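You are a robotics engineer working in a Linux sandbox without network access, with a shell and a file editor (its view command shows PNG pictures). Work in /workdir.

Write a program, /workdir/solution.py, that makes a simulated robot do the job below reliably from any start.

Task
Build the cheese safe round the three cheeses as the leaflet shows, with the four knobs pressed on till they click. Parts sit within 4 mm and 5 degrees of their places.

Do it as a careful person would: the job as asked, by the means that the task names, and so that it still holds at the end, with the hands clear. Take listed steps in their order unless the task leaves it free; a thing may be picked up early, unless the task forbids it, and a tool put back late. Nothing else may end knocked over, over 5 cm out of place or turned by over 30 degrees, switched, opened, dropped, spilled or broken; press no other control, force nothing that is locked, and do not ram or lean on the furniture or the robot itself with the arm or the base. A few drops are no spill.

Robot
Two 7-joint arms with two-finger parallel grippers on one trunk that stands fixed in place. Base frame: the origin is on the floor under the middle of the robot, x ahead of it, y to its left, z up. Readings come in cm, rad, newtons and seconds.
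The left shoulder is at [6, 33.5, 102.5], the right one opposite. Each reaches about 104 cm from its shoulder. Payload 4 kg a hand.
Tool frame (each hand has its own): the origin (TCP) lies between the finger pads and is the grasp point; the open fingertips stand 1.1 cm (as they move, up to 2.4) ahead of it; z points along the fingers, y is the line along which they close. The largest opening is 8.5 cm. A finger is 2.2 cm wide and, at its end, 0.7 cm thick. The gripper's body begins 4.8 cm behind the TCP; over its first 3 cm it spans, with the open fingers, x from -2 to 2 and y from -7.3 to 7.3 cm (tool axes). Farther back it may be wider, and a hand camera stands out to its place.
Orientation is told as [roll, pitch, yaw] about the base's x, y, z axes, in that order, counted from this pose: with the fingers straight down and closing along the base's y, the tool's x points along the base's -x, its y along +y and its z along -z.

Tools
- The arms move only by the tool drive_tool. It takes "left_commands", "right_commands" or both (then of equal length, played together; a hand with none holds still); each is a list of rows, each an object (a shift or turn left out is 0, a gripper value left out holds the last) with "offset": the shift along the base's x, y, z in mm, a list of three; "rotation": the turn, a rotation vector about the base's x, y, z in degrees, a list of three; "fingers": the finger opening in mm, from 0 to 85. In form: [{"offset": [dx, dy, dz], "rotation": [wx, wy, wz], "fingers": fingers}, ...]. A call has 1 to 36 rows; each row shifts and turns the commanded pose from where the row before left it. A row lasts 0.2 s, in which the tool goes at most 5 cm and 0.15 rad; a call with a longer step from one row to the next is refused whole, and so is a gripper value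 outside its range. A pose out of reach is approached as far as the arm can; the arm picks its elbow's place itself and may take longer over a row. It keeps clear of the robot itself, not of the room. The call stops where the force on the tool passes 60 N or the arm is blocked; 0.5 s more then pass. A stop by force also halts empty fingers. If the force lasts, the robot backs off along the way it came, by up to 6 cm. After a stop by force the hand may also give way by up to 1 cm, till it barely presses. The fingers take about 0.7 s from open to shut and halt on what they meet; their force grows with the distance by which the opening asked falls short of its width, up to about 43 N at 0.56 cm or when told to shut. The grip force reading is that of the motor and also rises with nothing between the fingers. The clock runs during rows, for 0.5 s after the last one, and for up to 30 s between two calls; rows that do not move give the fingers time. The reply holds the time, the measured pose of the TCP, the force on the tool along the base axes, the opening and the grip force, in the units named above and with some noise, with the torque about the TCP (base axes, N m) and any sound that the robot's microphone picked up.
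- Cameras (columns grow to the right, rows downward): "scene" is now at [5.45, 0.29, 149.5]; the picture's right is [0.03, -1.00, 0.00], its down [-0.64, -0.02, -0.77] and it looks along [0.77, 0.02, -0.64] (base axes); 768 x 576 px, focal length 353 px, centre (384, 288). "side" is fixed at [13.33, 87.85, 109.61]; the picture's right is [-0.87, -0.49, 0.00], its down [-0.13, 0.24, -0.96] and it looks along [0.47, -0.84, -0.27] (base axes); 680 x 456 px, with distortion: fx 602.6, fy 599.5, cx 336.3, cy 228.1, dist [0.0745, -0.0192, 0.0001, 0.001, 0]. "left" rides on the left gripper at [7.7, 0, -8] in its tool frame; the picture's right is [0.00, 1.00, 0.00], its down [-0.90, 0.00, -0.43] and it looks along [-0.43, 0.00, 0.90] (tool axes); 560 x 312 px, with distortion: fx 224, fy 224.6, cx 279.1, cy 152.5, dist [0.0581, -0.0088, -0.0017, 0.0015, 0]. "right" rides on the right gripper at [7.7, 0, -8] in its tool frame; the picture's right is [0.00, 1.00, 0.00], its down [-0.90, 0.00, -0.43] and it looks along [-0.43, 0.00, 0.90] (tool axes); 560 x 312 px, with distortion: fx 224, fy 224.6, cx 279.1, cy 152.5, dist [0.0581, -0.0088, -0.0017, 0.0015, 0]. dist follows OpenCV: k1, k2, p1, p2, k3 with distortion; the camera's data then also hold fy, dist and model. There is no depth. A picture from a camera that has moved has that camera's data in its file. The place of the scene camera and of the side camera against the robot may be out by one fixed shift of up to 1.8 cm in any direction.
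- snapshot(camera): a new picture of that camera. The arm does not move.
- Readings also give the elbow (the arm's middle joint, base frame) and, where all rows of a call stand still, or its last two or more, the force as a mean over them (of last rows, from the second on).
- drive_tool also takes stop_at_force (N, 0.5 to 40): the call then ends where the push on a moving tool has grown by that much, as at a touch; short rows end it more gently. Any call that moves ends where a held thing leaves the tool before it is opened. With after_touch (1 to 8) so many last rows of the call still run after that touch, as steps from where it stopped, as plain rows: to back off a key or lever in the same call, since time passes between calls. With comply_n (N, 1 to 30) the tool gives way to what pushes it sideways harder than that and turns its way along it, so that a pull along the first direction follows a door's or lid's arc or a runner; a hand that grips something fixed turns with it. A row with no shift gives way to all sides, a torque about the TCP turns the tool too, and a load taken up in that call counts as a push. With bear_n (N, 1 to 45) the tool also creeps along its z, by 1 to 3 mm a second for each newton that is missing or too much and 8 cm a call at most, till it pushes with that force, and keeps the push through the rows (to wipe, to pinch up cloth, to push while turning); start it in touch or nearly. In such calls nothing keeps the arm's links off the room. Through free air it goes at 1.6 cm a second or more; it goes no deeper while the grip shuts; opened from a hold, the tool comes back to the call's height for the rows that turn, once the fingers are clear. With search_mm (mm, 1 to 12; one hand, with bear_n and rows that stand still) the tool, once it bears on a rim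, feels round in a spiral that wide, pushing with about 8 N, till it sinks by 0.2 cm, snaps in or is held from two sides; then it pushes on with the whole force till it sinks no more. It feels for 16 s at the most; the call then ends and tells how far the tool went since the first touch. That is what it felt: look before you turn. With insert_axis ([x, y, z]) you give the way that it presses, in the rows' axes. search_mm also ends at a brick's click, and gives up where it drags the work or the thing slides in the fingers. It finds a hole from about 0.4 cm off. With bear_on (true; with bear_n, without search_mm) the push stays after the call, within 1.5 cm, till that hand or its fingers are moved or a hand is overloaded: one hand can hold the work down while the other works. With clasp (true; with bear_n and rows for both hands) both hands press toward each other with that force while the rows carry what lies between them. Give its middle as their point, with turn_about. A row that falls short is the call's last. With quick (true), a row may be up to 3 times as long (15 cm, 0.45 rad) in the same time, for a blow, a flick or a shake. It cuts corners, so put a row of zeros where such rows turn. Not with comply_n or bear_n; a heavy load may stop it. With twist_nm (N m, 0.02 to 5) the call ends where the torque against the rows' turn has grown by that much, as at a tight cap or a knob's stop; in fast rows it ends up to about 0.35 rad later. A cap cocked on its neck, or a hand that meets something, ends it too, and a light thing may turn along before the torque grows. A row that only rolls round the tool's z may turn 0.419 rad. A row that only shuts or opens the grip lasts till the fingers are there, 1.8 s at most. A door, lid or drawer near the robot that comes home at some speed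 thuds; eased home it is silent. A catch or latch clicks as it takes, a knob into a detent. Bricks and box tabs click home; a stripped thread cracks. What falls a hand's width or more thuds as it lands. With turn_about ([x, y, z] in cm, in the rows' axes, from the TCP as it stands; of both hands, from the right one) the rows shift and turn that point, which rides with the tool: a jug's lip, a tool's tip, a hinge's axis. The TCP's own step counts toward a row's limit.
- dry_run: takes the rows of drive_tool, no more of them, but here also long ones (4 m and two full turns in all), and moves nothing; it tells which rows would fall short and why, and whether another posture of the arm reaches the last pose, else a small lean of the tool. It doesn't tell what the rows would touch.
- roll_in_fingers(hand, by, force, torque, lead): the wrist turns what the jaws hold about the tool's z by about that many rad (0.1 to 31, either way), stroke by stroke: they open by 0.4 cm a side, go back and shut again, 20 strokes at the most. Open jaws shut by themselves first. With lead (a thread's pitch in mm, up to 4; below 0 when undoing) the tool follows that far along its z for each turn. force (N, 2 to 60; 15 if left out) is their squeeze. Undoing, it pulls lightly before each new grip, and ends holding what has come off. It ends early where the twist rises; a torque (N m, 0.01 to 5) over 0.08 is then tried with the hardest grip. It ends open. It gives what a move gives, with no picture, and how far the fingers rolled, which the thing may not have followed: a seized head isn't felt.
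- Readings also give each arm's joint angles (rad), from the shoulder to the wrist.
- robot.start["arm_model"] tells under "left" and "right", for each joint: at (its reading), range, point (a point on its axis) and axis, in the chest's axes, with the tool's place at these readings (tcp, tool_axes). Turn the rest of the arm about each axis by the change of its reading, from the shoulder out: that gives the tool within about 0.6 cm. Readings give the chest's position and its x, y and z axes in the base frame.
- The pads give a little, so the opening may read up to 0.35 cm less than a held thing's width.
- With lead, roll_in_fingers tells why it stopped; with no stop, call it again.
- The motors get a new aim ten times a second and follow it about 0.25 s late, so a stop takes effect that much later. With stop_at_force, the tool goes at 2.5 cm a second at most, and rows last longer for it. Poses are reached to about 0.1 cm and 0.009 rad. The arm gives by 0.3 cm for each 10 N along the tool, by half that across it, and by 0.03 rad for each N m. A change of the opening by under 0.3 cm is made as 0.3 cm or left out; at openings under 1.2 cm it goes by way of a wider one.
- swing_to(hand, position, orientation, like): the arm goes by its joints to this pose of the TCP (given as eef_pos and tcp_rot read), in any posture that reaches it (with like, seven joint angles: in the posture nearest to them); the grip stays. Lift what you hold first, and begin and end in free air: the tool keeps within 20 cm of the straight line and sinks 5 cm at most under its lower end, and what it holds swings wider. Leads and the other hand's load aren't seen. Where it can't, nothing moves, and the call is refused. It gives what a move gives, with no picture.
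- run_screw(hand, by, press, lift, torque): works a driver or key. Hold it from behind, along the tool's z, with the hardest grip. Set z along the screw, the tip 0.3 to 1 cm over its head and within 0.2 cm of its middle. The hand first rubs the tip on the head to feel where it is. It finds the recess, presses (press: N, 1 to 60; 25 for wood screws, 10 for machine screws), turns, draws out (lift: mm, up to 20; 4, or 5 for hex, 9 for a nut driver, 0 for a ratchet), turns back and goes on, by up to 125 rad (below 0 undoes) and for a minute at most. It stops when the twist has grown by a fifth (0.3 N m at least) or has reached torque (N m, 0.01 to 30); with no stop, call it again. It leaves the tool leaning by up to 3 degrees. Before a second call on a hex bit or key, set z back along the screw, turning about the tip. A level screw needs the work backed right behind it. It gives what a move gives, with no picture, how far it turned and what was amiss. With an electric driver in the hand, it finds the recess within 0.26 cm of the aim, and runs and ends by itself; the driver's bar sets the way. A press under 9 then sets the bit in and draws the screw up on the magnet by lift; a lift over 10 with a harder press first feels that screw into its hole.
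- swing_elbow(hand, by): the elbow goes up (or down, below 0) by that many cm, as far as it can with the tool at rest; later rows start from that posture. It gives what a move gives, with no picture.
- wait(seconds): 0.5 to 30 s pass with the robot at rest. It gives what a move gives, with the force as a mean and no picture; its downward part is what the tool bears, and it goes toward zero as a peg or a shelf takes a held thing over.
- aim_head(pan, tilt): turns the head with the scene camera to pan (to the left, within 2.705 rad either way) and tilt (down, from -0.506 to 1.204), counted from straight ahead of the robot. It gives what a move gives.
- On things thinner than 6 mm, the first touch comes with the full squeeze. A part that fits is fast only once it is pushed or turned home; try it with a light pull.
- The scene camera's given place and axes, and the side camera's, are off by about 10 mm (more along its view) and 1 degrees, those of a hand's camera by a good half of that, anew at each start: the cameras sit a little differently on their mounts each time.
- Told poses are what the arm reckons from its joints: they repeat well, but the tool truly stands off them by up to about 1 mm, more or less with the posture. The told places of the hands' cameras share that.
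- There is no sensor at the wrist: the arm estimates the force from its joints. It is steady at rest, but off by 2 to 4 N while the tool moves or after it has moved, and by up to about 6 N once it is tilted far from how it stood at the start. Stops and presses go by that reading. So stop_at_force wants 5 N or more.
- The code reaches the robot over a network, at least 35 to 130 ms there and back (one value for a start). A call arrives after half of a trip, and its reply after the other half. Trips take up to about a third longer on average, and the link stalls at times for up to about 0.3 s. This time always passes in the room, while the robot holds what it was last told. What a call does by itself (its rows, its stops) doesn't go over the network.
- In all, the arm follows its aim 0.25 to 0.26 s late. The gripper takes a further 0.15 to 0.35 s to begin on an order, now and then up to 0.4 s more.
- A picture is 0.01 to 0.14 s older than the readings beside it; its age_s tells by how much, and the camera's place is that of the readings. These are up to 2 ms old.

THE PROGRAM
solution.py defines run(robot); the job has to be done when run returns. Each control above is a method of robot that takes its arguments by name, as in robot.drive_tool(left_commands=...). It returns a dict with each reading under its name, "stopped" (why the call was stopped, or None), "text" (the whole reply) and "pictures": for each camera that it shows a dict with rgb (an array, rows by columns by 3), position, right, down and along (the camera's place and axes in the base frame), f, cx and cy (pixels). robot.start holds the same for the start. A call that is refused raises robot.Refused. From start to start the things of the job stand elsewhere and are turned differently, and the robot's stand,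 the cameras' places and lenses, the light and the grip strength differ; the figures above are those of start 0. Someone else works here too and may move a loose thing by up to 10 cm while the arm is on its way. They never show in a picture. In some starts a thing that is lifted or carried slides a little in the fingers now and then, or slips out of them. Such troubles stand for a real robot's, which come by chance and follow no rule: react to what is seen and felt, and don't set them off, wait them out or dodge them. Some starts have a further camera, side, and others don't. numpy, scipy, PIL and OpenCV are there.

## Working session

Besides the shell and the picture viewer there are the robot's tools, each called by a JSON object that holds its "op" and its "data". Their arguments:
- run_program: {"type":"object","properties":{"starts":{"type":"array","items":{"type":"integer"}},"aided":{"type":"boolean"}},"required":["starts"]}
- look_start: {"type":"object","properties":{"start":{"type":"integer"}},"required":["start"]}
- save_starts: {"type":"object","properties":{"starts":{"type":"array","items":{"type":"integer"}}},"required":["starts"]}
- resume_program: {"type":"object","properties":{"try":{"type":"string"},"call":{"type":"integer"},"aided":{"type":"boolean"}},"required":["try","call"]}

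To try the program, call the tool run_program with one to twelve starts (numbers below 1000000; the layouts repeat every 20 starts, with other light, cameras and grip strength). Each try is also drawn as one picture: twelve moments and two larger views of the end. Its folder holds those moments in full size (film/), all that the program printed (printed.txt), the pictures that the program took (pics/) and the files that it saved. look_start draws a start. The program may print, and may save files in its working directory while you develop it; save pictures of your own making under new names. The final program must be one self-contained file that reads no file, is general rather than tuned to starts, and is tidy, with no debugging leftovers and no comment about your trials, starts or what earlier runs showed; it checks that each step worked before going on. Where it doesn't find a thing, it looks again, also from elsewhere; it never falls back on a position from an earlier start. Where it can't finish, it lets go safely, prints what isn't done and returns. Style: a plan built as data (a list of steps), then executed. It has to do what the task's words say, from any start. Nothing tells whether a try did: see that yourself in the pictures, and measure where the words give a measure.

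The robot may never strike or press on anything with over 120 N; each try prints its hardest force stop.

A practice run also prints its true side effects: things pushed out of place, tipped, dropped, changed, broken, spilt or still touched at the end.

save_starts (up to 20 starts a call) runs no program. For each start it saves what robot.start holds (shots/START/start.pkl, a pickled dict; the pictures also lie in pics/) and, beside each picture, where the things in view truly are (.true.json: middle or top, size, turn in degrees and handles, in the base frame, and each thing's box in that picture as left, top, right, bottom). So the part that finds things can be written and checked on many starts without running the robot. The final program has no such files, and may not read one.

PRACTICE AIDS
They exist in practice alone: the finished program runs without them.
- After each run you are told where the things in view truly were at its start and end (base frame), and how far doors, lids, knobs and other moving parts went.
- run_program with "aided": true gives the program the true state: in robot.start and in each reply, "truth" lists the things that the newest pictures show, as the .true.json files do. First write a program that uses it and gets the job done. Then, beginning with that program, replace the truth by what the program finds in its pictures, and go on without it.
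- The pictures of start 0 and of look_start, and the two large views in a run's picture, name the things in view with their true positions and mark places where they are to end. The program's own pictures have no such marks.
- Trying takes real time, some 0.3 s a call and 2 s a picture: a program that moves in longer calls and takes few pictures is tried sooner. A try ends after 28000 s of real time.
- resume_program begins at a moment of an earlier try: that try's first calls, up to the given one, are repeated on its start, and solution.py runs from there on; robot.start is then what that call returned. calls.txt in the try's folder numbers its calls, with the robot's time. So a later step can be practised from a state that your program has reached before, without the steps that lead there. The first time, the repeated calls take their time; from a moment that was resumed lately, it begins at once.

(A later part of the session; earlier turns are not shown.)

```bash
cd /workdir; cat dev/src/f_job.py
```

```text
# ---------------------------------------------------------------- keeping track of things

CLEAR = TABLE + 17.5        # nothing of the job stands higher
SAFE_SEEN = 0.55            # the support that the safe needs, as many straight edges resemble it

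# Heading, lean, shift to the side and distance of the views of the floor that show how a hand's camera sits.
CALIBRATION_STANDS = ((-100, 0, 0, 23), (-50, 20, 0, 23), (0, 0, 12, 27), (0, 0, -12, 27), (10, 30, 0, 23),
                      (60, -10, 0, 23), (100, 10, 10, 27), (100, 10, -10, 27))


def aligned(pose, like, period):
    """Of the poses that look the same, the one turned most nearly like another."""
    off = yaw_of(pose) - yaw_of(like)
    return pose @ turn(z=(wrap(off, period) if period else 0) - off)


def shows_hole(view, place):
    """Whether a knob that stands about there has a dark hole in its top."""
    pose = fit([view], UPTURNED_KNOB.shape, place, UPTURNED_KNOB.doubt).pose
    top = at_height(np.r_[[(0, 0)], circle(0.8, count=8)], KNOB.shape.height)
    middle, *rim = sample(view.tones, view.project(apply(pose, top))[None])[0, :, 2]
    return middle < np.median(rim) - 0.55


def attitude_of(views, place):
    """Which way up a knob is, and its sighting. It may roll a little from one view to the next."""
    disc = np.concatenate([circle(radius, count=int(30 * radius)) for radius in np.arange(0.1, 2, 0.2)])
    points = apply(place, at_height(disc, 1))
    brass = np.mean([view.likeness("brass", points[None])[0] for view in views], 0)
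    place = shift(*np.average(points, 0, brass ** 4 + 1e-6)[:2], place[2, 3])
    upturned = np.mean([shows_hole(view, place) for view in views]) > 0.5
    options = [(kind, [fit([view], kind.shape, place @ attitude, kind.doubt * (1, 1, 0, 1, 1, 0.5)) for view in views])
               for kind in ([UPTURNED_KNOB] if upturned else [KNOB, LYING_KNOB]) for attitude in kind.attitudes()]
    kind, sightings = max(options, key=lambda option: sum(seen.support for seen in option[1]))
    return kind, best_fit(views, kind.shape, [best(sightings).pose], kind.doubt * (1, 1, 2, 1, 1, 1))


def toward_wax(view, pose):
    """A gouda's pose with x toward its wax, or None if the view shows too little of either end to tell."""
    eye = apply(inverse(pose), view.eye)
    side = np.sign(eye[0])
    end = np.array([(2.3 * side, y, z) for y in (-0.6, 0.6) for z in (1.1, 1.5)])
    sight = eye - end.mean(0)
    pixels_high = GOUDA.shape.height * view.focal[0] * side * sight[0] / (sight @ sight)
    if pixels_high < 8 or not view.unhidden(GOUDA.shape, pose, end).all():
        return None
    reddish, yellowish, _ = sample(view.tones, view.project(apply(pose, end))[None])[0].mean(0)
    waxed = reddish - yellowish > 0.1
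    return pose @ turn(z=0 if waxed == (side > 0) else 180)


@dataclass(eq=False)
class Part:
    kind: Kind
    pose: np.ndarray        # in the base frame while it is loose, in the floor's once it is built in
    ground: float = TRAY    # the height of what it stands on while it is loose
    barred: tuple = ()      # headings at which the fingers met something beside it
    unsure: bool = False    # whether it takes a closer look to tell which way up or round it is


class Workplace:
    """The arms, and what their cameras have shown of the safe and the parts."""

    def __init__(self, robot):
        self.link = Link(robot)
        self.arms = {side: Arm(self.link, side) for side in ("left", "right")}
        self.floor = self.rack = None
        self.loose = []
        self.built = {}         # by the name of the seat
        self.knob_fell = False
        self.rounds = 0         # of looking, so that each is from other sides than the last

    def bodies(self, without=()):
        """The (shape, pose) pairs of all known parts but the floor."""
        return ([(p.kind.shape, p.pose) for p in self.loose if p not in without] +
                [(p.kind.shape, self.floor @ p.pose) for p in self.built.values() if p not in without])

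    def missing(self, kind):
        return kind.count - sum(p.kind.name == kind.name for p in [*self.loose, *self.built.values()])

    def is_free(self, tool, opening, margin, without=()):
        """Whether the hand can be there without meeting a part, the rack or the table."""
        points = apply(tool, hand_points(opening))
        obstacles = self.bodies(without) + [(RACK, self.rack)] * (self.rack is not None and RACK not in without)
        return points[:, 2].min() > TABLE + 0.1 and not any(
            shape.holds(apply(inverse(pose), points[points[:, 2] < pose[2, 3] + shape.height + 1]), margin)
            for shape, pose in obstacles if apart(pose, tool) < 30)

    def use(self, side):
        """Sends the other arm home, out of the way."""
        for arm in self.arms.values():
            if arm.side != side and apart(arm.pose, arm.home) > 2:
                arm.travel(arm.home, CLEAR + 5)
        return self.arms.get(side)

    # ---- in one view

    def see_part(self, view, part):
        """A close search for a part, round where it is thought to be."""
        guess = at_level(part.kind.handle(part.pose), part.ground)
        attitudes = [turn(z=yaw_of(guess))] if part.kind.fallen else None
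        guesses = [part.pose] if part.kind is LYING_POST else part.kind.around(guess)
        found = detect(view, part.kind, guess[:3, 3], 1.8, 1, guesses, attitudes)
        return [Sighting(aligned(seen.pose, guess, part.kind.period), seen.support)
                for seen in found if seen.support > part.kind.evidence]

    def recognise(self, view, kind, centre, radius):
        """Sightings of parts of a kind near the centre, other than the known ones."""
        view = view.among(self.bodies())
        return [seen for rough in detect(view, kind, (*centre[:2], TRAY), radius, kind.count) if rough.support > 0.3
                for seen in self.see_part(view, Part(kind, rough.pose))]

    def safe_in(self, view):
        """The shape of the safe's frame, and the view with all else that may hide it."""
        frame = [p for p in self.built.values() if p.kind in (POST, ROOF)]
        shape = Assembly([(FLOOR.shape, np.eye(4))] + [(p.kind.shape, p.pose) for p in frame])
        return shape, view.among(self.bodies(frame))

    def true_camera(self, view):
        """A view's camera, turned so that it shows the safe where that is known to stand."""
        shape, view = self.safe_in(view)
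        seen = best_fit([view], shape, [self.floor], [0.03, 0.03, 0.1, 0.4, 0.4, 0.4], view.camera)
        return self.floor @ inverse(seen.pose) @ view.camera if seen.support > SAFE_SEEN else view.camera

    def see_safe(self, view, radius=0.0):
        """Brings the floor's pose up to date from a view, and returns the sighting if there is one."""
        shape, view = self.safe_in(view)
        starts = [self.floor]
        for height in (0, -1.3, 1.3) if view.rough else (0,) if radius else ():
            starts += search(view, shape, self.floor[:3, 3] + (0, 0, height), radius,
                             FLOOR.attitudes(yaw_of(self.floor)), 5)
        seen = best_fit([view], shape, starts, [0.4, 0.4, 0.8 if view.rough else 0.03, 0, 0, 1.5])
        if seen.support > (SEEN if view.rough else SAFE_SEEN):
            self.floor = at_level(seen.pose, TABLE)
            return seen
        return None

    def note_rack(self):
        """The rack lies under the row of posts, with the panes behind it."""
        posts = np.array([p.pose[:2, 3] for p in self.loose if p.kind is POST])
        panes = np.array([p.pose[:2, 3] for p in self.loose if p.kind is PANEL])
        across = np.linalg.svd(posts - posts.mean(0))[2][1]
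        back = across * np.sign(across @ (panes.mean(0) - posts.mean(0)))
        self.rack = shift(*posts.mean(0), TRAY) @ turn(z=np.degrees(np.arctan2(back[1], back[0])))

    def see_rack(self, view):
        """Brings the pose of the rack, which may slide with its tray, up to date from a view."""
        starts = [self.rack] + search(view, RACK, self.rack[:3, 3], 2.5, [turn(z=yaw_of(self.rack))], 3)
        seen = best_fit([view], RACK, starts, [0.4, 0.4, 0, 0, 0, 1.5])
        if seen.support > SAFE_SEEN:
            self.rack = seen.pose

    def hints(self, kinds):
        """The (kind, sighting) pairs in which the head's camera sees parts of these kinds, the likeliest first."""
        view = View(self.link.picture("scene"))
        found = [(kind, seen) for kind in kinds
                 for seen in detect(view, kind, (60, 0, TABLE if kind is FLOOR else TRAY), 60, kind.count + 1)]
        return [(kind, seen) for kind, seen in sorted(found, key=lambda hint: -hint[1].support) if seen.support > 0.3]

    def room_in_front(self):
        """How far the head's camera sees bare table in front of the floor."""
        self.use(None)
        view = View(self.link.picture("scene"))
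        found = detect(view, FLOOR, self.floor[:3, 3], 5)
        if not found:
            raise Trouble("the head's camera does not show the floor")
        ways = np.arange(1.5, 25, 0.5)
        strips = np.dstack(np.meshgrid(-9.5 - ways, np.linspace(-10, 10, 11), 0, indexing="ij"))
        tones = sample(view.tones, view.project(apply(aligned(found[0].pose, self.floor, FLOOR.period), strips)))
        warmth, light = tones[..., :2].sum(2), tones[..., 2] - np.median(tones[:4, :, 2])
        other = (warmth < 0.12) | (light < -0.6) | (warmth < np.median(warmth[:4]) - 0.14) & (light < -0.15)
        return min(ways[other.any(1)], default=ways[-1])

    # ---- from several sides

    def views_from(self, arm, stands, lowest=CLEAR + 2):
        """Views from those of the stands that the arm reaches, each raised clear of what is under it."""
        for stand in stands:
            stand = at_level(stand, max(stand[2, 3], lowest if self.is_free(stand, WIDE, 2) else CLEAR + 2))
            if arm.slack(stand) >= 0:
                arm.travel(stand, CLEAR + 3)
                yield arm.view()

    def views_of(self, arm, point, distance, lowest=CLEAR + 2, lean=10):
        """Views of a point from above, from several sides in turn."""
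        self.rounds += 1
        headings = arm.outward * (np.array([-75, 0, 70]) + 15 * np.sin(2.0 * self.rounds))
        yield from self.views_from(arm, [arm.looking_at(point, h, lean, distance) for h in headings], lowest)

    def lookouts(self, arm, places):
        """Views of the places from high up, then of the rest of the table."""
        sweep = [shift(x, arm.outward * y, TABLE) for y in (5, 35) for x in (42, 62)]
        visited = []
        for place in itertools.chain(places, sweep):
            if all(apart(place, other) > 6 for other in visited):
                visited.append(place)
                for view in self.views_of(arm, (*place[:2, 3], max(place[2, 3], TRAY + 3)), 31):
                    yield view, place

    def find_floor(self):
        self.use(None)
        places = [seen.pose for _, seen in self.hints([FLOOR])] if self.floor is None else [self.floor]
        for view, place in self.lookouts(self.arms["right"], places):
            known, self.floor = self.floor, shift(*place[:3, 3]) if self.floor is None else self.floor
            if self.see_safe(view, 20):
                return
            self.floor = known
        raise Trouble("the floor was not found")

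    def calibrate_camera(self, side):
        arm = self.use(side)
        views, poses = [], []
        for inward, lean, aside, distance in CALIBRATION_STANDS:
            middle, heading = apply(self.floor, (0, 0, FLOOR_HEIGHT)), -inward * arm.outward
            spot = middle + apply(turn(z=heading), (0, aside, 0))
            arm.travel(arm.looking_at(spot, heading, lean, distance), CLEAR + 1)
            view = arm.view()
            seen = self.see_safe(view, 12)
            if not seen:
                continue
            if apart(shift(*middle), self.floor) > 3:
                views, poses = [], []
            views.append(view)
            poses.append(fit([view], FLOOR.shape, seen.pose, [1, 1, 1, 1, 1, 2]).pose)
        if len(views) < 6:
            raise Trouble("the floor was not seen from enough sides")
        mount, floor, unexplained = calibrate(views, FLOOR.shape, poses)
        if unexplained > 0.25:
            raise Trouble("the views of the floor disagree")
        arm.mount, self.floor = mount, at_level(floor, TABLE)

    def agreement(self, views, kind, pose):
        """How well the two best views bear out a sighting; 0 unless both do."""
        guess = at_level(kind.handle(pose), TRAY)
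        again = [judge(view.among(self.bodies()), kind, guess) for view in views]
        supports = sorted(seen.support for seen in again if apart(kind.handle(seen.pose), guess) < 0.9)[-2:]
        return sum(supports) if len(supports) == 2 and supports[0] > kind.evidence else 0

    def unclaimed(self, kind, pose):
        """Whether a sighting could be of a part that is still missing."""
        return self.missing(kind) and not overlaps(kind.shape, pose, self.bodies())

    def follow_up(self, leads):
        """The places of the (kind, sighting) pairs that still need a look, the likeliest first, as the list grows."""
        followed = []
        for _ in range(8):
            fresh = [(kind, seen) for kind, seen in leads if self.unclaimed(kind, seen.pose)
                     and all(apart(seen.pose, other) > 6 for other in followed)]
            if fresh:
                kind, seen = max(fresh, key=lambda lead: lead[1].support)
                followed.append(seen.pose)
                yield kind.handle(seen.pose)

    def take_stock(self, side, places=()):
        """Finds all loose parts of one hand's afresh."""
        self.use(None)
        self.loose = [p for p in self.loose if p.kind.hand != side or p.kind is LYING_POST]
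        kinds = [kind for kind in PARTS if kind.hand == side and self.missing(kind)]
        leads = [(kind, seen) for kind, seen in self.hints(kinds) if apart(seen.pose, self.floor) > 14]
        near = [seen.pose[:3, 3] for _, seen in leads if apart(seen.pose, leads[0][1].pose) < 28]
        middle = [shift(*(np.min(near, 0) + np.max(near, 0)) / 2)] if near else []
        views, rough = [], len(leads)
        for view, place in self.lookouts(self.arms[side], itertools.chain(places, middle, self.follow_up(leads))):
            views.append(view)
            for kind in filter(self.missing, kinds):
                leads += [(kind, seen) for seen in self.recognise(view, kind, place[:3, 3], 24)]
                ranked = [Sighting(seen.pose, self.agreement(views[-3:], kind, seen.pose))
                          for other, seen in leads[rough:] if other is kind and self.unclaimed(kind, seen.pose)]
                for seen in sorted(ranked, key=lambda s: -s.support):
                    if seen.support and self.unclaimed(kind, seen.pose):
                        unsure = kind is GOUDA or kind is KNOB and self.knob_fell
                        self.loose.append(Part(kind, seen.pose, unsure=unsure))
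< truncated lines 274-582 >
...elf.loose.remove(part)
                self.vacant.setdefault(sought.name, part.pose)
                continue
            part.pose, rack = found[0].pose, self.rack
            if sought is KNOB:
                self.see_rack(view)
            moved = max(apart(expected, grasp.tool), 2 * apart(rack, self.rack))
            if moved < 1 and abs(wrap(heading_of(expected) - heading_of(grasp.tool))) < 10:
                return grasp, view
        raise Trouble(f"the {sought.name} is not where it was seen")

    def straddle(self, grasp, earlier):
        """Lowers the open fingers round the part, and centres them on what a last look shows.

        A knob that is only to be moved is taken by its top if the fingers come to rest on something beside it.
        """
        part, kind, arm, tool = grasp.part, grasp.kind, self.arms[grasp.kind.hand], grasp.tool
        over = shift(z=kind.reach_over + 0.6) @ tool
        arm.go(over)
        arm.settle(over, (0, 0, 2), 0.08)
        spread = kind.doubt * (0.6, 0.6, 2.5, 1, 1, 0.6)
        short = arm.sink(tool, 0.4, 12)
        if short > 0.3:
            part.barred += (heading_of(tool),)
            if grasp.purpose != "move" or short > kind.reach_over - 0.4:
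                raise Trouble(f"the fingers met something on their way to the {kind.name}")
            clear = shift(z=short + 0.2)
            grasp.grip, tool, spread[2] = clear @ grasp.grip, clear @ tool, 0
            arm.go(tool)
        view = arm.view().among(self.bodies([part]))
        seen = best_fit([earlier, view], kind.shape, [part.pose], spread, kind.handle(part.pose))
        if min(seen.support, fit([view], kind.shape, seen.pose, spread / 3).support + 0.1) < kind.evidence:
            raise Trouble(f"the {kind.name} is not between the fingers")
        part.pose = seen.pose
        if np.linalg.norm((grasp.tool - tool)[:3, 3]) > 0.8:
            raise Trouble(f"the {kind.name} is not midway between the fingers")
        arm.settle(grasp.tool, (0, 0, 2), 0.06)

    def pick(self, name):
        grasp, view = self.approach(name)
        kind, arm = grasp.kind, self.arms[grasp.kind.hand]
        self.straddle(grasp, view)
        give = 0.9 if grasp.purpose == "move" else 0.35
        if not (arm.take_softly(kind.width, kind.soft) if kind.soft else arm.take(kind.width, give)):
            arm.fingers(kind.width + kind.play)
            raise Trouble(f"the fingers missed the {kind.name}")
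        self.loose.remove(grasp.part)
        self.held = grasp
        self.vacant.setdefault(kind.name, grasp.part.pose)
        off = apply(inverse(arm.pose), grasp.tool[:3, 3]) * (1, 0, 1)
        grasp.in_hand = grasp.as_taken = shift(*off) @ inverse(grasp.grip)
        arm.go(shift(z=max(kind.stands, 1)) @ arm.pose, 0.8)

    def fetch(self, name):
        """Ends with a part in the hand that can go on the seat as it is held."""
        kind = SEATS[name][0]
        if self.held and kind is ROOF:
            self.put_down(self.held, self.held.part.pose)
        for _ in range(12):
            grasp = self.held
            if grasp is None:
                self.draw_floor_near()
                if kind is ROOF:
                    self.measure_for(self.choose(name))
                self.pick(name)
            elif grasp.purpose != "seat":
                self.put_down(grasp, self.floor @ grasp.seat)
            elif self.reach(grasp, self.floor @ grasp.seat @ inverse(grasp.in_hand)) < -1:
                self.put_down(grasp, grasp.part.pose)
            else:
                return grasp
        raise Trouble(f"no {kind.name} could be taken up the right way")

    def measure_for(self, grasp):
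        """Looks at the safe from where the hand will be, before it holds a part that hides the safe."""
        arm = self.use(grasp.kind.hand)
        arm.fingers(WIDE)
        for _ in range(3):
            before = self.floor
            arm.travel(arm.within_reach(shift(z=5) @ before @ grasp.seat @ grasp.grip), CLEAR + 3)
            if self.see_safe(arm.view(), 12) and apart(before, self.floor) < 1:
                return
        raise Trouble("the safe is not where it was seen")

    # ---- seating it

    def watch(self, grasp):
        """Measures a held pane near its seat with the other hand's camera."""
        arm, other, seat = self.arms["right"], self.arms["left"], self.floor @ grasp.seat
        middle = apply(seat, (0, 0, grasp.kind.entry + 3))
        stands = [other.looking_at(middle, heading, -35, 40) for heading in range(60, 145, 5)]

        def merit(stand):
            facing = abs(np.cos(np.radians(heading_of(stand) - yaw_of(seat))))
            return other.slack(stand) > 0.5, min(facing, 0.85), -abs(heading_of(stand) - 110)

        stand = max(stands, key=merit)
        if apart(other.pose, stand) > 2:
            other.travel(stand, CLEAR + 5)
        view = other.view().among([(finger_shape(arm.reading("width")), arm.pose)])
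        view.camera = self.true_camera(view.among([(grasp.kind.shape, arm.pose @ grasp.in_hand)]))
        grasp.in_hand = grasp.seen_from_side(view.among(self.bodies()), arm.pose)

    def look_past(self, grasp):
        """A view past the held part, which is measured in it unless it is a pane.

        A slide is believed only if it shows against a second background too. Then the hand has moved for that.
        """
        arm = self.arms[grasp.kind.hand]
        views = [arm.view()]
        in_hand = grasp.in_hand if grasp.kind.face else grasp.seen_in(views)
        if grasp.has_moved_to(in_hand):
            height = max(arm.pose[2, 3], self.carry_height(inverse(in_hand)))
            aside = shift(*-3 * unit(arm.pose[:3, 0] * (1, 1, 0))) @ at_level(arm.pose, height)
            arm.travel(arm.within_reach(aside), height)
            views.append(arm.view())
            in_hand = grasp.seen_in(views)
        grasp.in_hand = in_hand
        return views[-1].among([(grasp.kind.shape, arm.pose @ in_hand)])

    def carry(self, grasp, goal):
        """Up with room to spare, as the part may slide down in the fingers, across and down."""
        self.arms[grasp.kind.hand].travel(goal, self.carry_height(inverse(grasp.in_hand)) + 2.2)

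    def line_up(self, grasp):
        """Carries the part to the safe, and measures both in one picture."""
        kind, arm = grasp.kind, self.arms[grasp.kind.hand]
        toward, sideways, up = kind.glance
        sure = apart(arm.pose @ grasp.in_hand, self.floor @ grasp.seat) < 1
        for radius in (0, 0, 3, 14, 14, 14):
            entry = shift(z=kind.entry) @ self.floor @ grasp.seat @ inverse(grasp.in_hand)
            if self.reach(grasp, entry) < -1:
                raise Trouble(f"the seat of the {grasp.name} is out of reach")
            ways = apply(turn(z=heading_of(entry)), [(toward, sideways, up), (toward, -sideways, up)])
            stand = min((shift(*way) @ entry for way in ways), key=lambda pose: apart(pose, shift(*arm.shoulder)))
            height = self.carry_height(inverse(grasp.in_hand))
            low = stand[2, 3] < height - 2
            stand = arm.within_reach(stand if sure and low else at_level(stand, max(height, stand[2, 3])))
            self.carry(grasp, stand)
            before = self.floor
            steady = self.see_safe(self.look_past(grasp), radius) and apart(before, self.floor) < 0.8
            if kind.face:
                self.watch(grasp)
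            if kind is ROOF and apart(before, self.floor) > 1.2:
                raise Trouble("the safe has moved, and the roof hides too much of it")
            if kind is ROOF:
                self.floor = before
            if steady and (sure or not low) and arm.pose[2, 3] < stand[2, 3] + 2:
                return
            sure = steady
        raise Trouble("the safe is not where it was seen")

    def in_grooves(self, grasp):
        """Whether the held pane is seen upright and midway between its posts."""
        arm = self.arms[grasp.kind.hand]
        if not self.see_safe(self.look_past(grasp)):
            return False
        if (arm.pose @ grasp.in_hand)[2, 3] > TABLE + grasp.kind.entry / 2:
            self.watch(grasp)
        off = inverse(self.floor @ grasp.seat) @ arm.pose @ grasp.in_hand
        return np.linalg.norm(off[:2, 3]) < 0.5 and np.linalg.norm(rotation_vector(off)) < 3

    def lower(self, grasp, seated):
        """Lowers the held part till it is seated, and tells whether it got there."""
        kind, arm = grasp.kind, self.arms[grasp.kind.hand]
        room, first, pace, retreat = (0.9, 2.0, 0.3, 2.0) if kind.face else (0.5, 0.7, 0.15, 0.5)
        over = shift(z=kind.entry + room) @ seated
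        arm.go(at_level(over, max(arm.pose[2, 3], over[2, 3])))
        arm.go(over, 1.5)
        arm.settle(over, grasp.in_hand[:3, 3])
        stages = [(kind.entry - first, 0.1, 0.4)] * (kind.entry > 0) + [(-0.1, pace, 0.4 + kind.entry / 5)]
        for height, pace, allowed in stages:
            if arm.sink(shift(z=height) @ seated, pace) > allowed or kind.face and not self.in_grooves(grasp):
                arm.go(at_level(arm.pose, over[2, 3] + retreat), 1)
                return False
        return True

    def put_in(self, grasp):
        """Tries the seat, and a little to each side. What needs no holder is taken anew after that."""
        misses = [(0, 0), (0, 0), *circle(0.12, count=4)] if grasp.kind is not ROOF else [(0, 0)]
        for miss in misses:
            self.line_up(grasp)
            if self.lower(grasp, shift(*miss) @ self.floor @ grasp.seat @ inverse(grasp.in_hand)):
                return
        if not grasp.kind.stands and grasp.part.ground == TRAY:
            self.put_down(grasp, grasp.part.pose)
        raise Trouble(f"the {grasp.kind.name} would not go in")

    def put_down(self, grasp, place):
        """Leaves the held part loose at a place, in its holder if it has one."""
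        arm, tool = self.arms[grasp.kind.hand], place @ inverse(grasp.in_hand)
        over = shift(z=grasp.kind.stands + 1.5) @ tool
        self.carry(grasp, over)
        for miss in [(0, 0), *circle(0.12, count=4)]:
            arm.settle(shift(*miss) @ over, grasp.in_hand[:3, 3])
            if arm.sink(shift(*miss, -0.05) @ tool, 0.15) < 1:
                break
            arm.go(over, 1)
        else:
            arm.sink(tool, 0.15)
        self.let_go(grasp)
        self.loose.append(grasp.left_at(place))

    def let_go(self, grasp):
        kind, arm = grasp.kind, self.arms[grasp.kind.hand]
        self.held = None
        arm.fingers(kind.width + 0.8)
        arm.go(shift(z=kind.reach_over + 1) @ arm.pose, 1.5)

    def inspect(self, name):
        """Makes sure that a built part sits on its seat. If it doesn't, it counts as loose again."""
        part = self.built[name]
        kind, arm = part.kind, self.use(part.kind.hand)
        top = apply(self.floor @ part.pose, (0, 0, kind.shape.height))
        arm.go(arm.within_reach(at_level(arm.pose, max(arm.pose[2, 3] + 3, CLEAR + 2))))
        arm.fingers(WIDE)
        views = []
        for view in itertools.chain([arm.view()], self.views_of(arm, top, 22)):
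            self.see_safe(view, 1) or self.see_safe(view, 14)
            place = self.floor @ part.pose
            views.append(view.among(self.bodies([part]) + [(FLOOR.shape, self.floor)]))
            found = self.see_part(views[-1], Part(kind, place, place[2, 3]))
            if found and kind.sits(place, found[0].pose):
                return
        del self.built[name]
        starts = [seen.pose for seen in found] + [shift(z=z) @ place for z in np.arange(0, kind.entry + 0.5, 0.5)]
        seen = best_fit(views, kind.shape, starts, kind.doubt * (1, 1, 3, 1, 1, 1))
        if seen.support > SEEN:
            self.loose.append(Part(kind, seen.pose, seen.pose[2, 3]))
        self.knob_fell |= kind is KNOB
        raise Trouble(f"the {name} is not on its seat")

    def build_in(self, name):
        """Puts a part on its seat unless it is there already, and checks it."""
        if name not in self.built:
            grasp = self.fetch(name)
            self.clicks_before = self.link.clicks
            self.put_in(grasp)
            self.built[name] = Part(grasp.kind, grasp.seat)
            self.let_go(grasp)
        self.inspect(name)

    def build_in_gouda(self, name):
        """The same, and makes sure that the wax faces the way that the leaflet shows."""
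        self.build_in(name)
        place = self.floor @ self.built[name].pose
        seen = self.see_wax(self.built[name], place)
        if not seen:
            raise Trouble("the gouda's ends were not seen")
        if abs(yaw_of(inverse(place) @ seen.pose)) > 90:
            del self.built[name]
            self.loose.append(seen)
            raise Trouble("the gouda's wax faces the wrong way")

    def fasten(self, name):
        self.build_in(name)
        if self.link.clicks == self.clicks_before:
            self.press_home(self.built[name])
            self.inspect(name)

    def press_home(self, knob):
        """Presses a knob with the shut fingertips till it clicks.

        Tips that lean bear on it with their lower edge, which has to be near its middle.
        """
        arm = self.arms[KNOB.hand]
        top = apply(self.floor @ knob.pose, (0, 0, KNOB.shape.height))
        for edge in (0.8, 0.4, 1.2):
            touches = [hand_pose(top, yaw_of(self.floor), lean) @ shift(edge - 0.8 * (lean == 0), 0, -pad_reach(0))
                       for lean in LEANS]
            touch = next((pose for pose in touches if arm.slack(shift(z=3) @ pose) > 0.5), touches[-1])
            arm.travel(shift(z=3) @ touch, touch[2, 3] + 3)
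            arm.fingers(0)
            if arm.press(touch):
                return
        raise Trouble("the knob did not click")

    # ---- after trouble

    def note_slip(self, grasp, arm):
        """A part that slipped out is first sought on its seat, if it was over that, or else where it came from."""
        self.held = None
        if apart(arm.pose @ grasp.in_hand, self.floor @ grasp.seat) < 1 and grasp.purpose == "seat":
            self.built[grasp.name] = Part(grasp.kind, grasp.seat)
        elif grasp.kind.name == KNOB.name:
            self.knob_fell = True
        else:
            self.loose.append(grasp.part)

    def recover(self):
        """Brings the empty hands up, ready for another go."""
        for arm in self.arms.values():
            if not arm.grip:
                if self.held and self.held.kind.hand == arm.side:
                    self.note_slip(self.held, arm)
                arm.fingers(min(WIDE, arm.reading("width") + 0.4))
                arm.rise(CLEAR + 3)
                arm.fingers(WIDE)

    def give_up(self):
        """Puts a held part back where it was taken from, and takes the hands clear."""
        self.recover()
        if self.held:
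            self.put_down(self.held, self.held.part.pose)
        self.use(None)
```

```bash
cd /workdir; sed -n 272,440p dev/src/f_job.py
```

```text
                        unsure = kind is GOUDA or kind is KNOB and self.knob_fell
                        self.loose.append(Part(kind, seen.pose, unsure=unsure))
            if not any(self.missing(kind) for kind in kinds):
                return
        raise Trouble("not found: " + ", ".join(kind.name for kind in kinds if self.missing(kind)))

    def see_attitude(self, knob):
        """A knob as it has come to rest, seen from close by; None if it isn't there."""
        arm, place = self.use(KNOB.hand), shift(*knob.pose[:2, 3], knob.ground)
        arm.fingers(WIDE)
        views = [view.among(self.bodies([knob])) for view in self.views_of(arm, apply(place, (0, 0, 1)), 17, TRAY, -15)]
        if not views:
            return None
        kind, seen = attitude_of(views, place)
        return Part(kind, seen.pose, knob.ground) if seen.support > SEEN else None

    def find_lying_post(self):
        """Looks for a post that has toppled. Either end may rest on something, which only several views tell."""
        arm, floor = self.use(POST.hand), (FLOOR.shape, self.floor)
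        for view, place in self.lookouts(arm, [self.rack, self.floor]):
            for rough in self.recognise(view, LYING_POST, place[:3, 3], 24):
                middle = rough.pose @ shift(POST_MIDDLE, 0, LYING_POST.hold)
                sight = unit(view.eye - middle[:3, 3])
                starts = [shift(*nearer * sight) @ middle @ turn(y=slope) @ inverse(middle) @ rough.pose
                          for nearer in np.arange(-1, 3.1, 0.5) for slope in range(-12, 13, 6)]
                views = [other.among(self.bodies()) for other in [view, *self.views_of(arm, middle[:3, 3], 26)]]
                seen = best_fit(views, LYING_POST.shape, starts, LYING_POST.doubt * (1, 1, 5, 1, 1, 1), middle)
                sunk = apply(seen.pose, (POST_MIDDLE, 0, 0))[2] < TABLE - 0.5
                if seen.support > 0.65 and not sunk and not overlaps(LYING_POST.shape, seen.pose, [floor]):
                    self.loose.append(Part(LYING_POST, seen.pose, seen.pose[2, 3]))
                    self.knob_fell = True
                    return

    def see_wax(self, gouda, place):
        """The gouda that stands at a place, turned as a slanting view shows its wax; None if no view does."""
        arm, rough = self.use(GOUDA.hand), Part(GOUDA, place, place[2, 3])
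        arm.fingers(WIDE)
        stands = [arm.looking_at(apply(place, (beyond, 0, 1.3)), wrap(yaw_of(place) + across), 10, 27)
                  for beyond in (20, -20) for across in (90, -90)]
        for view in self.views_from(arm, sorted(stands, key=arm.slack, reverse=True)):
            view = view.among(self.bodies([gouda]))
            for seen in self.see_part(view, rough):
                pose = toward_wax(view, seen.pose)
                if pose is not None:
                    return replace(rough, pose=pose)
        return None

    def survey(self, part):
        """Finds out which way up or round a loose part is. One that isn't there is forgotten."""
        seen = self.see_wax(part, at_level(part.pose, part.ground)) if part.kind is GOUDA else self.see_attitude(part)
        self.loose = [other for other in self.loose + [seen] if other and other is not part]


# ---------------------------------------------------------------- building

TIP_UP = 72     # a fallen knob that is turned so far settles on its next face


@dataclass
class Grasp:
    name: str               # of the seat that the part is taken for
    part: Part
    grip: np.ndarray        # the tool in the part's frame
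    seat: np.ndarray        # where the part is to go, in the floor's frame
    purpose: str = "seat"   # or for a part that has to go to a free place first: "tip up" or "move"
    pitch: float = 0.0      # how far the hand leans off a thin part's plane to reach it
    cost: float = 0.0
    in_hand: np.ndarray = None  # the part in the tool's frame, once it is held
    as_taken: np.ndarray = None

    @property
    def kind(self):
        return self.part.kind

    @property
    def tool(self):
        """The tool as it takes the part, which it draws upright."""
        pitch = slope_of(self.part.pose) if self.kind is LYING_POST else self.pitch
        return self.kind.handle(self.part.pose) @ turn(y=pitch) @ shift(z=-self.kind.hold) @ self.grip

    @property
    def pads(self):
        """The middle of the pads' hold, in the tool's frame."""
        return shift(z=pad_reach(self.kind.width) - self.kind.bite)

    def seen_in(self, views):
        """The held part's pose in the tool's frame, as the hand's own views show it; it may have slid."""
        kind, turns = self.kind, self.kind.period > 0
        down = -views[-1].fingers[0][1][2, :3]
        drops = (0,) if kind.soft else np.arange(0, kind.reach_over - 0.3, 0.35)
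        slid = [shift(*drop * down) @ shift(way) @ self.as_taken for drop in drops for way in (0, 0.4, -0.4, 0.8, -0.8)]
        spread = [0.2, 0.04, 0 if kind.soft else 0.12, 0.3, 1.0 * turns, 0.3 * turns]
        views = [view.from_hand() for view in views]
        still, *others = [fit(views, kind.shape, pose, spread, self.pads) for pose in [self.in_hand] + slid]
        others += [self.swivelled(views)] if kind is ROOF else []
        seen = best(others) if best(others).support > still.support + 0.05 else still
        if np.linalg.norm((seen.pose - self.as_taken)[:3, 3]) > 2:     # held by its very top, it may lean
            seen = best_fit(views, kind.shape, [seen.pose], [0.2, 0.1, 0.12, 4, 4, 1], self.pads)
        return seen.pose if seen.support > 0.3 else self.in_hand

    def swivelled(self, views):
        """The best sighting of a roof that has turned and tilted on its round handle."""
        spread = [0.2, 0.04, 0.2, 0.3, 3, 3]
        starts = [self.pads @ turn(0, *angles) @ inverse(self.pads) @ self.in_hand
                  for angles in itertools.product(range(-8, 9, 4), repeat=2)]
        rough = best(fit(views, ROOF.shape, pose, spread, self.pads, (12, 8, 5, 3, 2)) for pose in starts)
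        return best_fit(views, ROOF.shape, [rough.pose], spread, self.pads)

    def seen_from_side(self, view, tool):
        """The same for a pane, from a view of its face. It may also have swung when a corner of it caught.

        What is within the error of the other arm's camera does not count as a change.
        """
        pads, pane = tool @ self.pads, tool @ self.in_hand
        starts = [pads @ turn(y=angle) @ shift(way) @ inverse(pads) @ shift(z=-drop) @ pane
                  for angle in range(-40, 41, 5) for way in (0, 1.2, -1.2) for drop in (0, 0.7)]
        seen = best_fit([view], self.kind.face, starts, [0.8, 0.05, 0.6, 0, 3, 0], pads)
        if seen.support < SEEN:
            return self.in_hand
        change = inverse(pads) @ seen.pose @ inverse(pane) @ pads
        along_it, down, swing = change[0, 3], change[2, 3], rotation_vector(change)[1]
        change = shift(along_it * (abs(along_it) > 0.4), 0, down * (abs(down) > 0.3))
        change = change @ turn(y=swing * (abs(swing) > 1.5))
        return self.pads @ change @ inverse(self.pads) @ self.in_hand

    def has_moved_to(self, in_hand):
        return np.linalg.norm((in_hand - self.in_hand)[:3, 3]) > 0.35

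    def left_at(self, place):
        """The loose part that there is once it is let go at a place."""
        kind, foot = self.kind, shift(*apply(place, (0, 0, self.kind.hold)))
        if kind in (LYING_POST, FLAT_POST):
            return Part(POST, foot, foot[2, 3]) if self.purpose == "tip up" else Part(FLAT_POST, place, place[2, 3])
        pose = place if self.purpose == "seat" else at_level(foot, TRAY)
        return Part(kind, pose, self.part.ground, unsure=kind.name == KNOB.name)


class Job(Workplace):
    def __init__(self, robot):
        super().__init__(robot)
        self.held = None        # a grasp
        self.vacant = {}        # by name of a kind: where the first part of it was taken from
        self.clicks_before = 0  # as the newest part came to the safe

    def get_ready(self):
        for arm in sorted(self.arms.values(), key=lambda arm: -arm.outward * arm.pose[1, 3]):
            arm.swing_home()
            arm.fingers(WIDE)
        self.link.call("aim_head", pan=0.0, tilt=0.95)

    # ---- bringing the floor within reach

    def is_handy(self, floor, most_lean):
        """Whether the arms reach every seat on a floor that stands there."""
        def reaches(kind, seat, grip):
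            low, arm = floor @ seat @ grip, self.arms[kind.hand]
            return min(arm.slack(low), arm.slack(at_level(low, CLEAR - 1.5 + grip[2, 3]))) >= 1

        return all(any(reaches(kind, seat, kind.grip(heading, lean))
                       for lean in LEANS if lean <= most_lean for heading in kind.headings)
                   for kind, seat in SEATS.values())

    def draw_floor_near(self):
        """Slides the bare floor toward the robot as long as the arms can't work over it and there is room."""
        for _ in range(4):
            if self.built or self.is_handy(self.floor, 20):
                return
            ways = np.arange(0, self.room_in_front() - 2, 0.5)
            if len(ways) < 3:
```

```bash
cd /workdir; sed -n 440,586p dev/src/f_job.py; cat dev/src/g_plan.py
```

```text
            if len(ways) < 3:
                return
            self.pull_floor(next((way for way in ways if self.is_handy(self.floor @ shift(-way), 15)), ways[-1]))

    def pull_floor(self, way):
        """Pulls with two fingertips behind the floor, if it is still there, and looks where it has got to."""
        arm, start = self.arms["right"], self.floor
        tips = [start @ hand_pose((11.9, 0, 1.3), 0, lean) @ shift(z=-pad_reach(WIDE)) for lean in range(15, 50, 5)]
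        behind = next((pose for pose in tips if arm.slack(shift(z=4) @ pose) > 0), tips[-1])
        arm.fingers(WIDE)
        arm.travel(shift(z=4) @ behind, CLEAR)
        if not arm.feel([behind], 12, 0.5):
            arm.feel([start @ shift(-way - 1.5) @ inverse(start) @ behind], 25, 0.5)
        arm.go(start @ shift(0.6, 0, 4) @ inverse(start) @ arm.pose)
        self.floor = start @ shift(-way)
        arm.travel(arm.looking_at(self.floor[:3, 3], 0, 10, 28), CLEAR)
        if not self.see_safe(arm.view(), 12):
            self.find_floor()

    # ---- taking a part

    def carry_height(self, grip):
        """The least height of the tool at which a part clears all others."""
        tallest = max([TABLE + 15] + [pose[2, 3] + shape.height for shape, pose in self.bodies()])
        return tallest + 0.8 + np.linalg.norm(grip[:3, 3])

    def reach(self, grasp, leaving):
        """The arm's slack on the way down to where a grasp leaves its part."""
        arm = self.arms[grasp.kind.hand]
        return min(arm.slack(leaving), arm.slack(at_level(leaving, max(leaving[2, 3], self.carry_height(grasp.grip)))))

    def workable(self, ideas):
        """Of some grasps, those that the arm reaches at both ends without meeting anything, the best first.

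        Only to move a knob may the fingers come to rest on the rack.
        """
        options = []
        for grasp in ideas:
            part, kind, arm = grasp.part, grasp.kind, self.arms[grasp.kind.hand]
            taking, leaving = grasp.tool, self.floor @ grasp.seat @ grasp.grip
            slack = min(arm.slack(taking), arm.slack(shift(z=max(kind.stands, 3)) @ taking), self.reach(grasp, leaving))
            if slack >= 0:
                cost = (grasp.cost + 2 * max(0, 2 - slack) + abs(heading_of(leaving) - heading_of(taking)) / 400
                        + 10 * max(0, arm.sticks_out(taking), arm.sticks_out(leaving))
                        + 6 * sum(np.cos(np.radians(heading_of(taking) - np.array(part.barred))) ** 2))
                options += [(cost, grasp, 0.4, []), (cost + 25, grasp, 0.15, [])]
                options += [(cost + 50, grasp, 0.15, [RACK])] * (grasp.purpose == "move")
        for cost, grasp, margin, ignored in sorted(options, key=lambda option: option[0]):
            part, kind = grasp.part, grasp.kind
            if (self.is_free(grasp.tool, kind.width + kind.play, margin, [part, *ignored])
                    and self.is_free(self.floor @ grasp.seat @ grasp.grip, kind.width + 0.8, margin, [part])):
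                yield replace(grasp, cost=cost)

    def free_spot(self, part, name):
        """A place with room round it, in the floor's frame: for a knob on the tray, for a post toward its corner."""
        if part.kind.name == POST.name:
            return shift(*0.35 * SEATS[name][1][:2, 3], FLOOR_HEIGHT)
        room = lambda place: min([6] + [apart(place, other.pose) for other in self.loose if other is not part])
        spot = max((self.rack @ shift(-5.5, y) for y in (0, 5, -5, 7.5, -7.5)), key=room)
        return inverse(self.floor) @ shift(*spot[:3, 3]) @ turn(z=yaw_of(part.pose))

    def seatings(self, part, name):
        kind = part.kind
        return [Grasp(name, part, kind.grip(heading, lean), SEATS[name][1] @ turn(z=way), "seat", pitch,
                      lean / 5 + abs(pitch))
                for heading, lean, pitch, way in itertools.product(kind.headings, kind.leans, kind.pitches, kind.ways)]

    def tippings(self, part, name):
        """The grasps that tip a fallen knob onto its next face, or a post that was laid flat onto its tenon."""
        kind, spot = part.kind, self.free_spot(part, name)
        if kind is FLAT_POST:
            tipped = turn(y=-90) @ shift(z=-kind.hold)
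            grips = [(shift(9) @ kind.grip(heading, lean), cost) for heading, lean, cost in ((180, 45, 0), (0, -35, 3))]
        else:
            tipped = shift(z=1.35) @ turn(y=-TIP_UP) @ shift(z=-kind.hold)
            grips = [(kind.grip(heading, lean), abs(lean) / 5) for heading in kind.headings for lean in kind.leans]
        return [Grasp(name, part, grip, spot @ turn(z=way) @ tipped, "tip up", cost=cost)
                for grip, cost in grips for way in kind.ways]

    def cost_of_tipping(self, part, name, kind, place):
        """What it would take to tip a part up if it lay in another place."""
        later, moved = copy.copy(self), Part(kind, self.floor @ place)
        later.loose = [moved if other is part else other for other in self.loose]
        return next((grasp.cost for grasp in later.workable(later.tippings(moved, name))), 99)

    def layings(self, post, name):
        """The grasps that lay a toppled post flat on the floor, turned so that it can be tipped up."""
        kind, ideas = post.kind, []
        for way in kind.ways:
            place = self.free_spot(post, name) @ turn(z=way) @ shift(-POST_MIDDLE)
            cost = 50 + self.cost_of_tipping(post, name, FLAT_POST, place)
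            for off, heading, lean in itertools.product((0, 1.7, -1.7, 3.4, -3.4), kind.headings, kind.leans):
                grip = shift(POST_MIDDLE + off) @ kind.grip(heading, lean)
                ideas.append(Grasp(name, post, grip, place, "move", cost=cost + abs(off) + abs(lean) / 5))
        return ideas

    def moves(self, knob, name):
        """The grasps that move a knob to where it is easier to get at. A lying one is best taken by its ends."""
        kind, lying, ideas = knob.kind, knob.kind is LYING_KNOB, []
        for way in kind.ways:
            place = self.free_spot(knob, name) @ turn(z=way)
            cost = 50 + (self.cost_of_tipping(knob, name, kind, place) if lying else 0)
            for heading in every(15):
                askew = 10 * abs(np.cos(np.radians(heading))) * (1 + abs(np.sin(np.radians(heading))))
                ideas.append(Grasp(name, knob, kind.grip(heading, 0), place, "move", cost=cost + askew * lying))
        return ideas

    def best_grasp(self, part, name):
        if part.kind in (LYING_POST, FLAT_POST):
            tippings = self.tippings(part, name) if part.kind is FLAT_POST else []
            return next(self.workable(tippings + self.layings(part, name)), None)
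        grasp = next(self.workable((self.tippings if part.kind.fallen else self.seatings)(part, name)), None)
        if part.kind.name == KNOB.name and (part.barred or not grasp or grasp.cost > 50):
            return next(self.workable(self.moves(part, name)), grasp)
        return grasp

    def choose(self, name):
        options = [self.best_grasp(part, name) for part in self.loose if part.kind.name == SEATS[name][0].name]
        if not any(options):
            raise Trouble(f"there is no way to take the {name} to its place")
        return min(filter(None, options), key=lambda grasp: grasp.cost + apart(grasp.part.pose, self.floor) / 100)

    def approach(self, name):
        """Goes over a part and looks, till it is where the grasp expects it."""
        sought = SEATS[name][0]
        arm = self.use(sought.hand)
        for _ in range(6):
            if self.missing(sought):
                if sought is POST:
                    self.find_lying_post()
                self.take_stock(sought.hand, [self.vacant[sought.name]] if sought.name in self.vacant else [])
            for part in [part for part in self.loose if part.unsure and part.kind.name == sought.name]:
                self.survey(part)
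            if self.missing(sought):
                continue
            grasp = self.choose(name)
            part, kind, expected = grasp.part, grasp.kind, grasp.tool
            arm.fingers(kind.width + kind.play)
            arm.travel(arm.within_reach(shift(z=kind.reach_over + 4.5) @ expected), CLEAR + 2)
            view = arm.view().among(self.bodies([part]))
            found = self.see_part(view, part)
            if not found:
                self.loose.remove(part)
                self.vacant.setdefault(sought.name, part.pose)
                continue
            part.pose, rack = found[0].pose, self.rack
            if sought is KNOB:

# ---------------------------------------------------------------- the plan

ATTEMPTS = 6


@dataclass(frozen=True)
class Step:
    what: str
    action: Callable
    arguments: tuple = ()


def placed(kind, x, y, z, yaw=0.0):
    return kind, shift(x, y, z) @ turn(z=yaw)


def each(verb, action, *names):
    return [Step(f"{verb} the {name}", action, (name,)) for name in names]


POST_FOOT = FLOOR_HEIGHT - TENON
ROOF_FOOT = POST_FOOT + POST_TOP
KNOB_FOOT = ROOF_FOOT + ROOF_THICKNESS + 0.1

# Where the leaflet shows each part, in the floor's frame.
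SEATS = {"back left post": placed(POST, 7.2, 7.2, POST_FOOT, 0),
         "back right post": placed(POST, 7.2, -7.2, POST_FOOT, -90),
         "front left post": placed(POST, -7.2, 7.2, POST_FOOT, 90),
         "front right post": placed(POST, -7.2, -7.2, POST_FOOT, 180),
         "camembert": placed(CAMEMBERT, 2.4, 2.8, FLOOR_HEIGHT),
         "blue cheese wedge": placed(WEDGE, 2.4, -3.4, FLOOR_HEIGHT),
         "gouda block": placed(GOUDA, -3.4, 0, FLOOR_HEIGHT, -90),
         "left panel": placed(PANEL, 0, 7.2, FLOOR_HEIGHT, 90),
         "back panel": placed(PANEL, 7.2, 0, FLOOR_HEIGHT),
         "right panel": placed(PANEL, 0, -7.2, FLOOR_HEIGHT, 90),
         "roof": placed(ROOF, 0, 0, ROOF_FOOT),
         "door": placed(DOOR, -7.2, 0, FLOOR_HEIGHT),
         "back left knob": placed(KNOB, 7.8, 7.8, KNOB_FOOT),
         "back right knob": placed(KNOB, 7.8, -7.8, KNOB_FOOT),
         "front left knob": placed(KNOB, -7.8, 7.8, KNOB_FOOT),
         "front right knob": placed(KNOB, -7.8, -7.8, KNOB_FOOT)}

PLAN = [
    Step("move the arms aside", Job.get_ready),
    Step("find the floor", Job.find_floor),
    Step("bring the floor within reach", Job.draw_floor_near),
    Step("calibrate the left camera", Job.calibrate_camera, ("left",)),
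    Step("calibrate the right camera", Job.calibrate_camera, ("right",)),
    Step("find the posts, panels, door and knobs", Job.take_stock, ("right",)),
    Step("note where the rack is", Job.note_rack),
    *each("stand", Job.build_in, "back left post", "back right post", "front left post", "front right post"),
    Step("find the cheeses and the roof", Job.take_stock, ("left",)),
    *each("set down", Job.build_in, "camembert", "blue cheese wedge"),
    *each("set down", Job.build_in_gouda, "gouda block"),
    *each("check", Job.build_in, "camembert", "blue cheese wedge"),
    *each("slide in", Job.build_in, "left panel", "back panel", "right panel"),
    *each("put on", Job.build_in, "roof"),
    *each("slide in", Job.build_in, "door"),
    *each("press on", Job.fasten, "back left knob", "back right knob", "front left knob", "front right knob"),
    Step("take the hands clear", Job.use, (None,)),
]


def carry_out(job, step):
    """Tries a step till it works. Returns the last trouble if it never does."""
    last = None
    for _ in range(ATTEMPTS):
        try:
            if last:
                job.recover()
            step.action(job, *step.arguments)
            return None
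        except Trouble as trouble:
            last = trouble
    return last


def run(robot):
    job = Job(robot)
    for number, step in enumerate(PLAN):
        trouble = carry_out(job, step)
        if trouble:
            carry_out(job, Step("let go safely", Job.give_up))
            print(f"Stopped: {trouble}. Not done: " + "; ".join(s.what for s in PLAN[number:]))
            return
    print("The cheese safe is built.")
```

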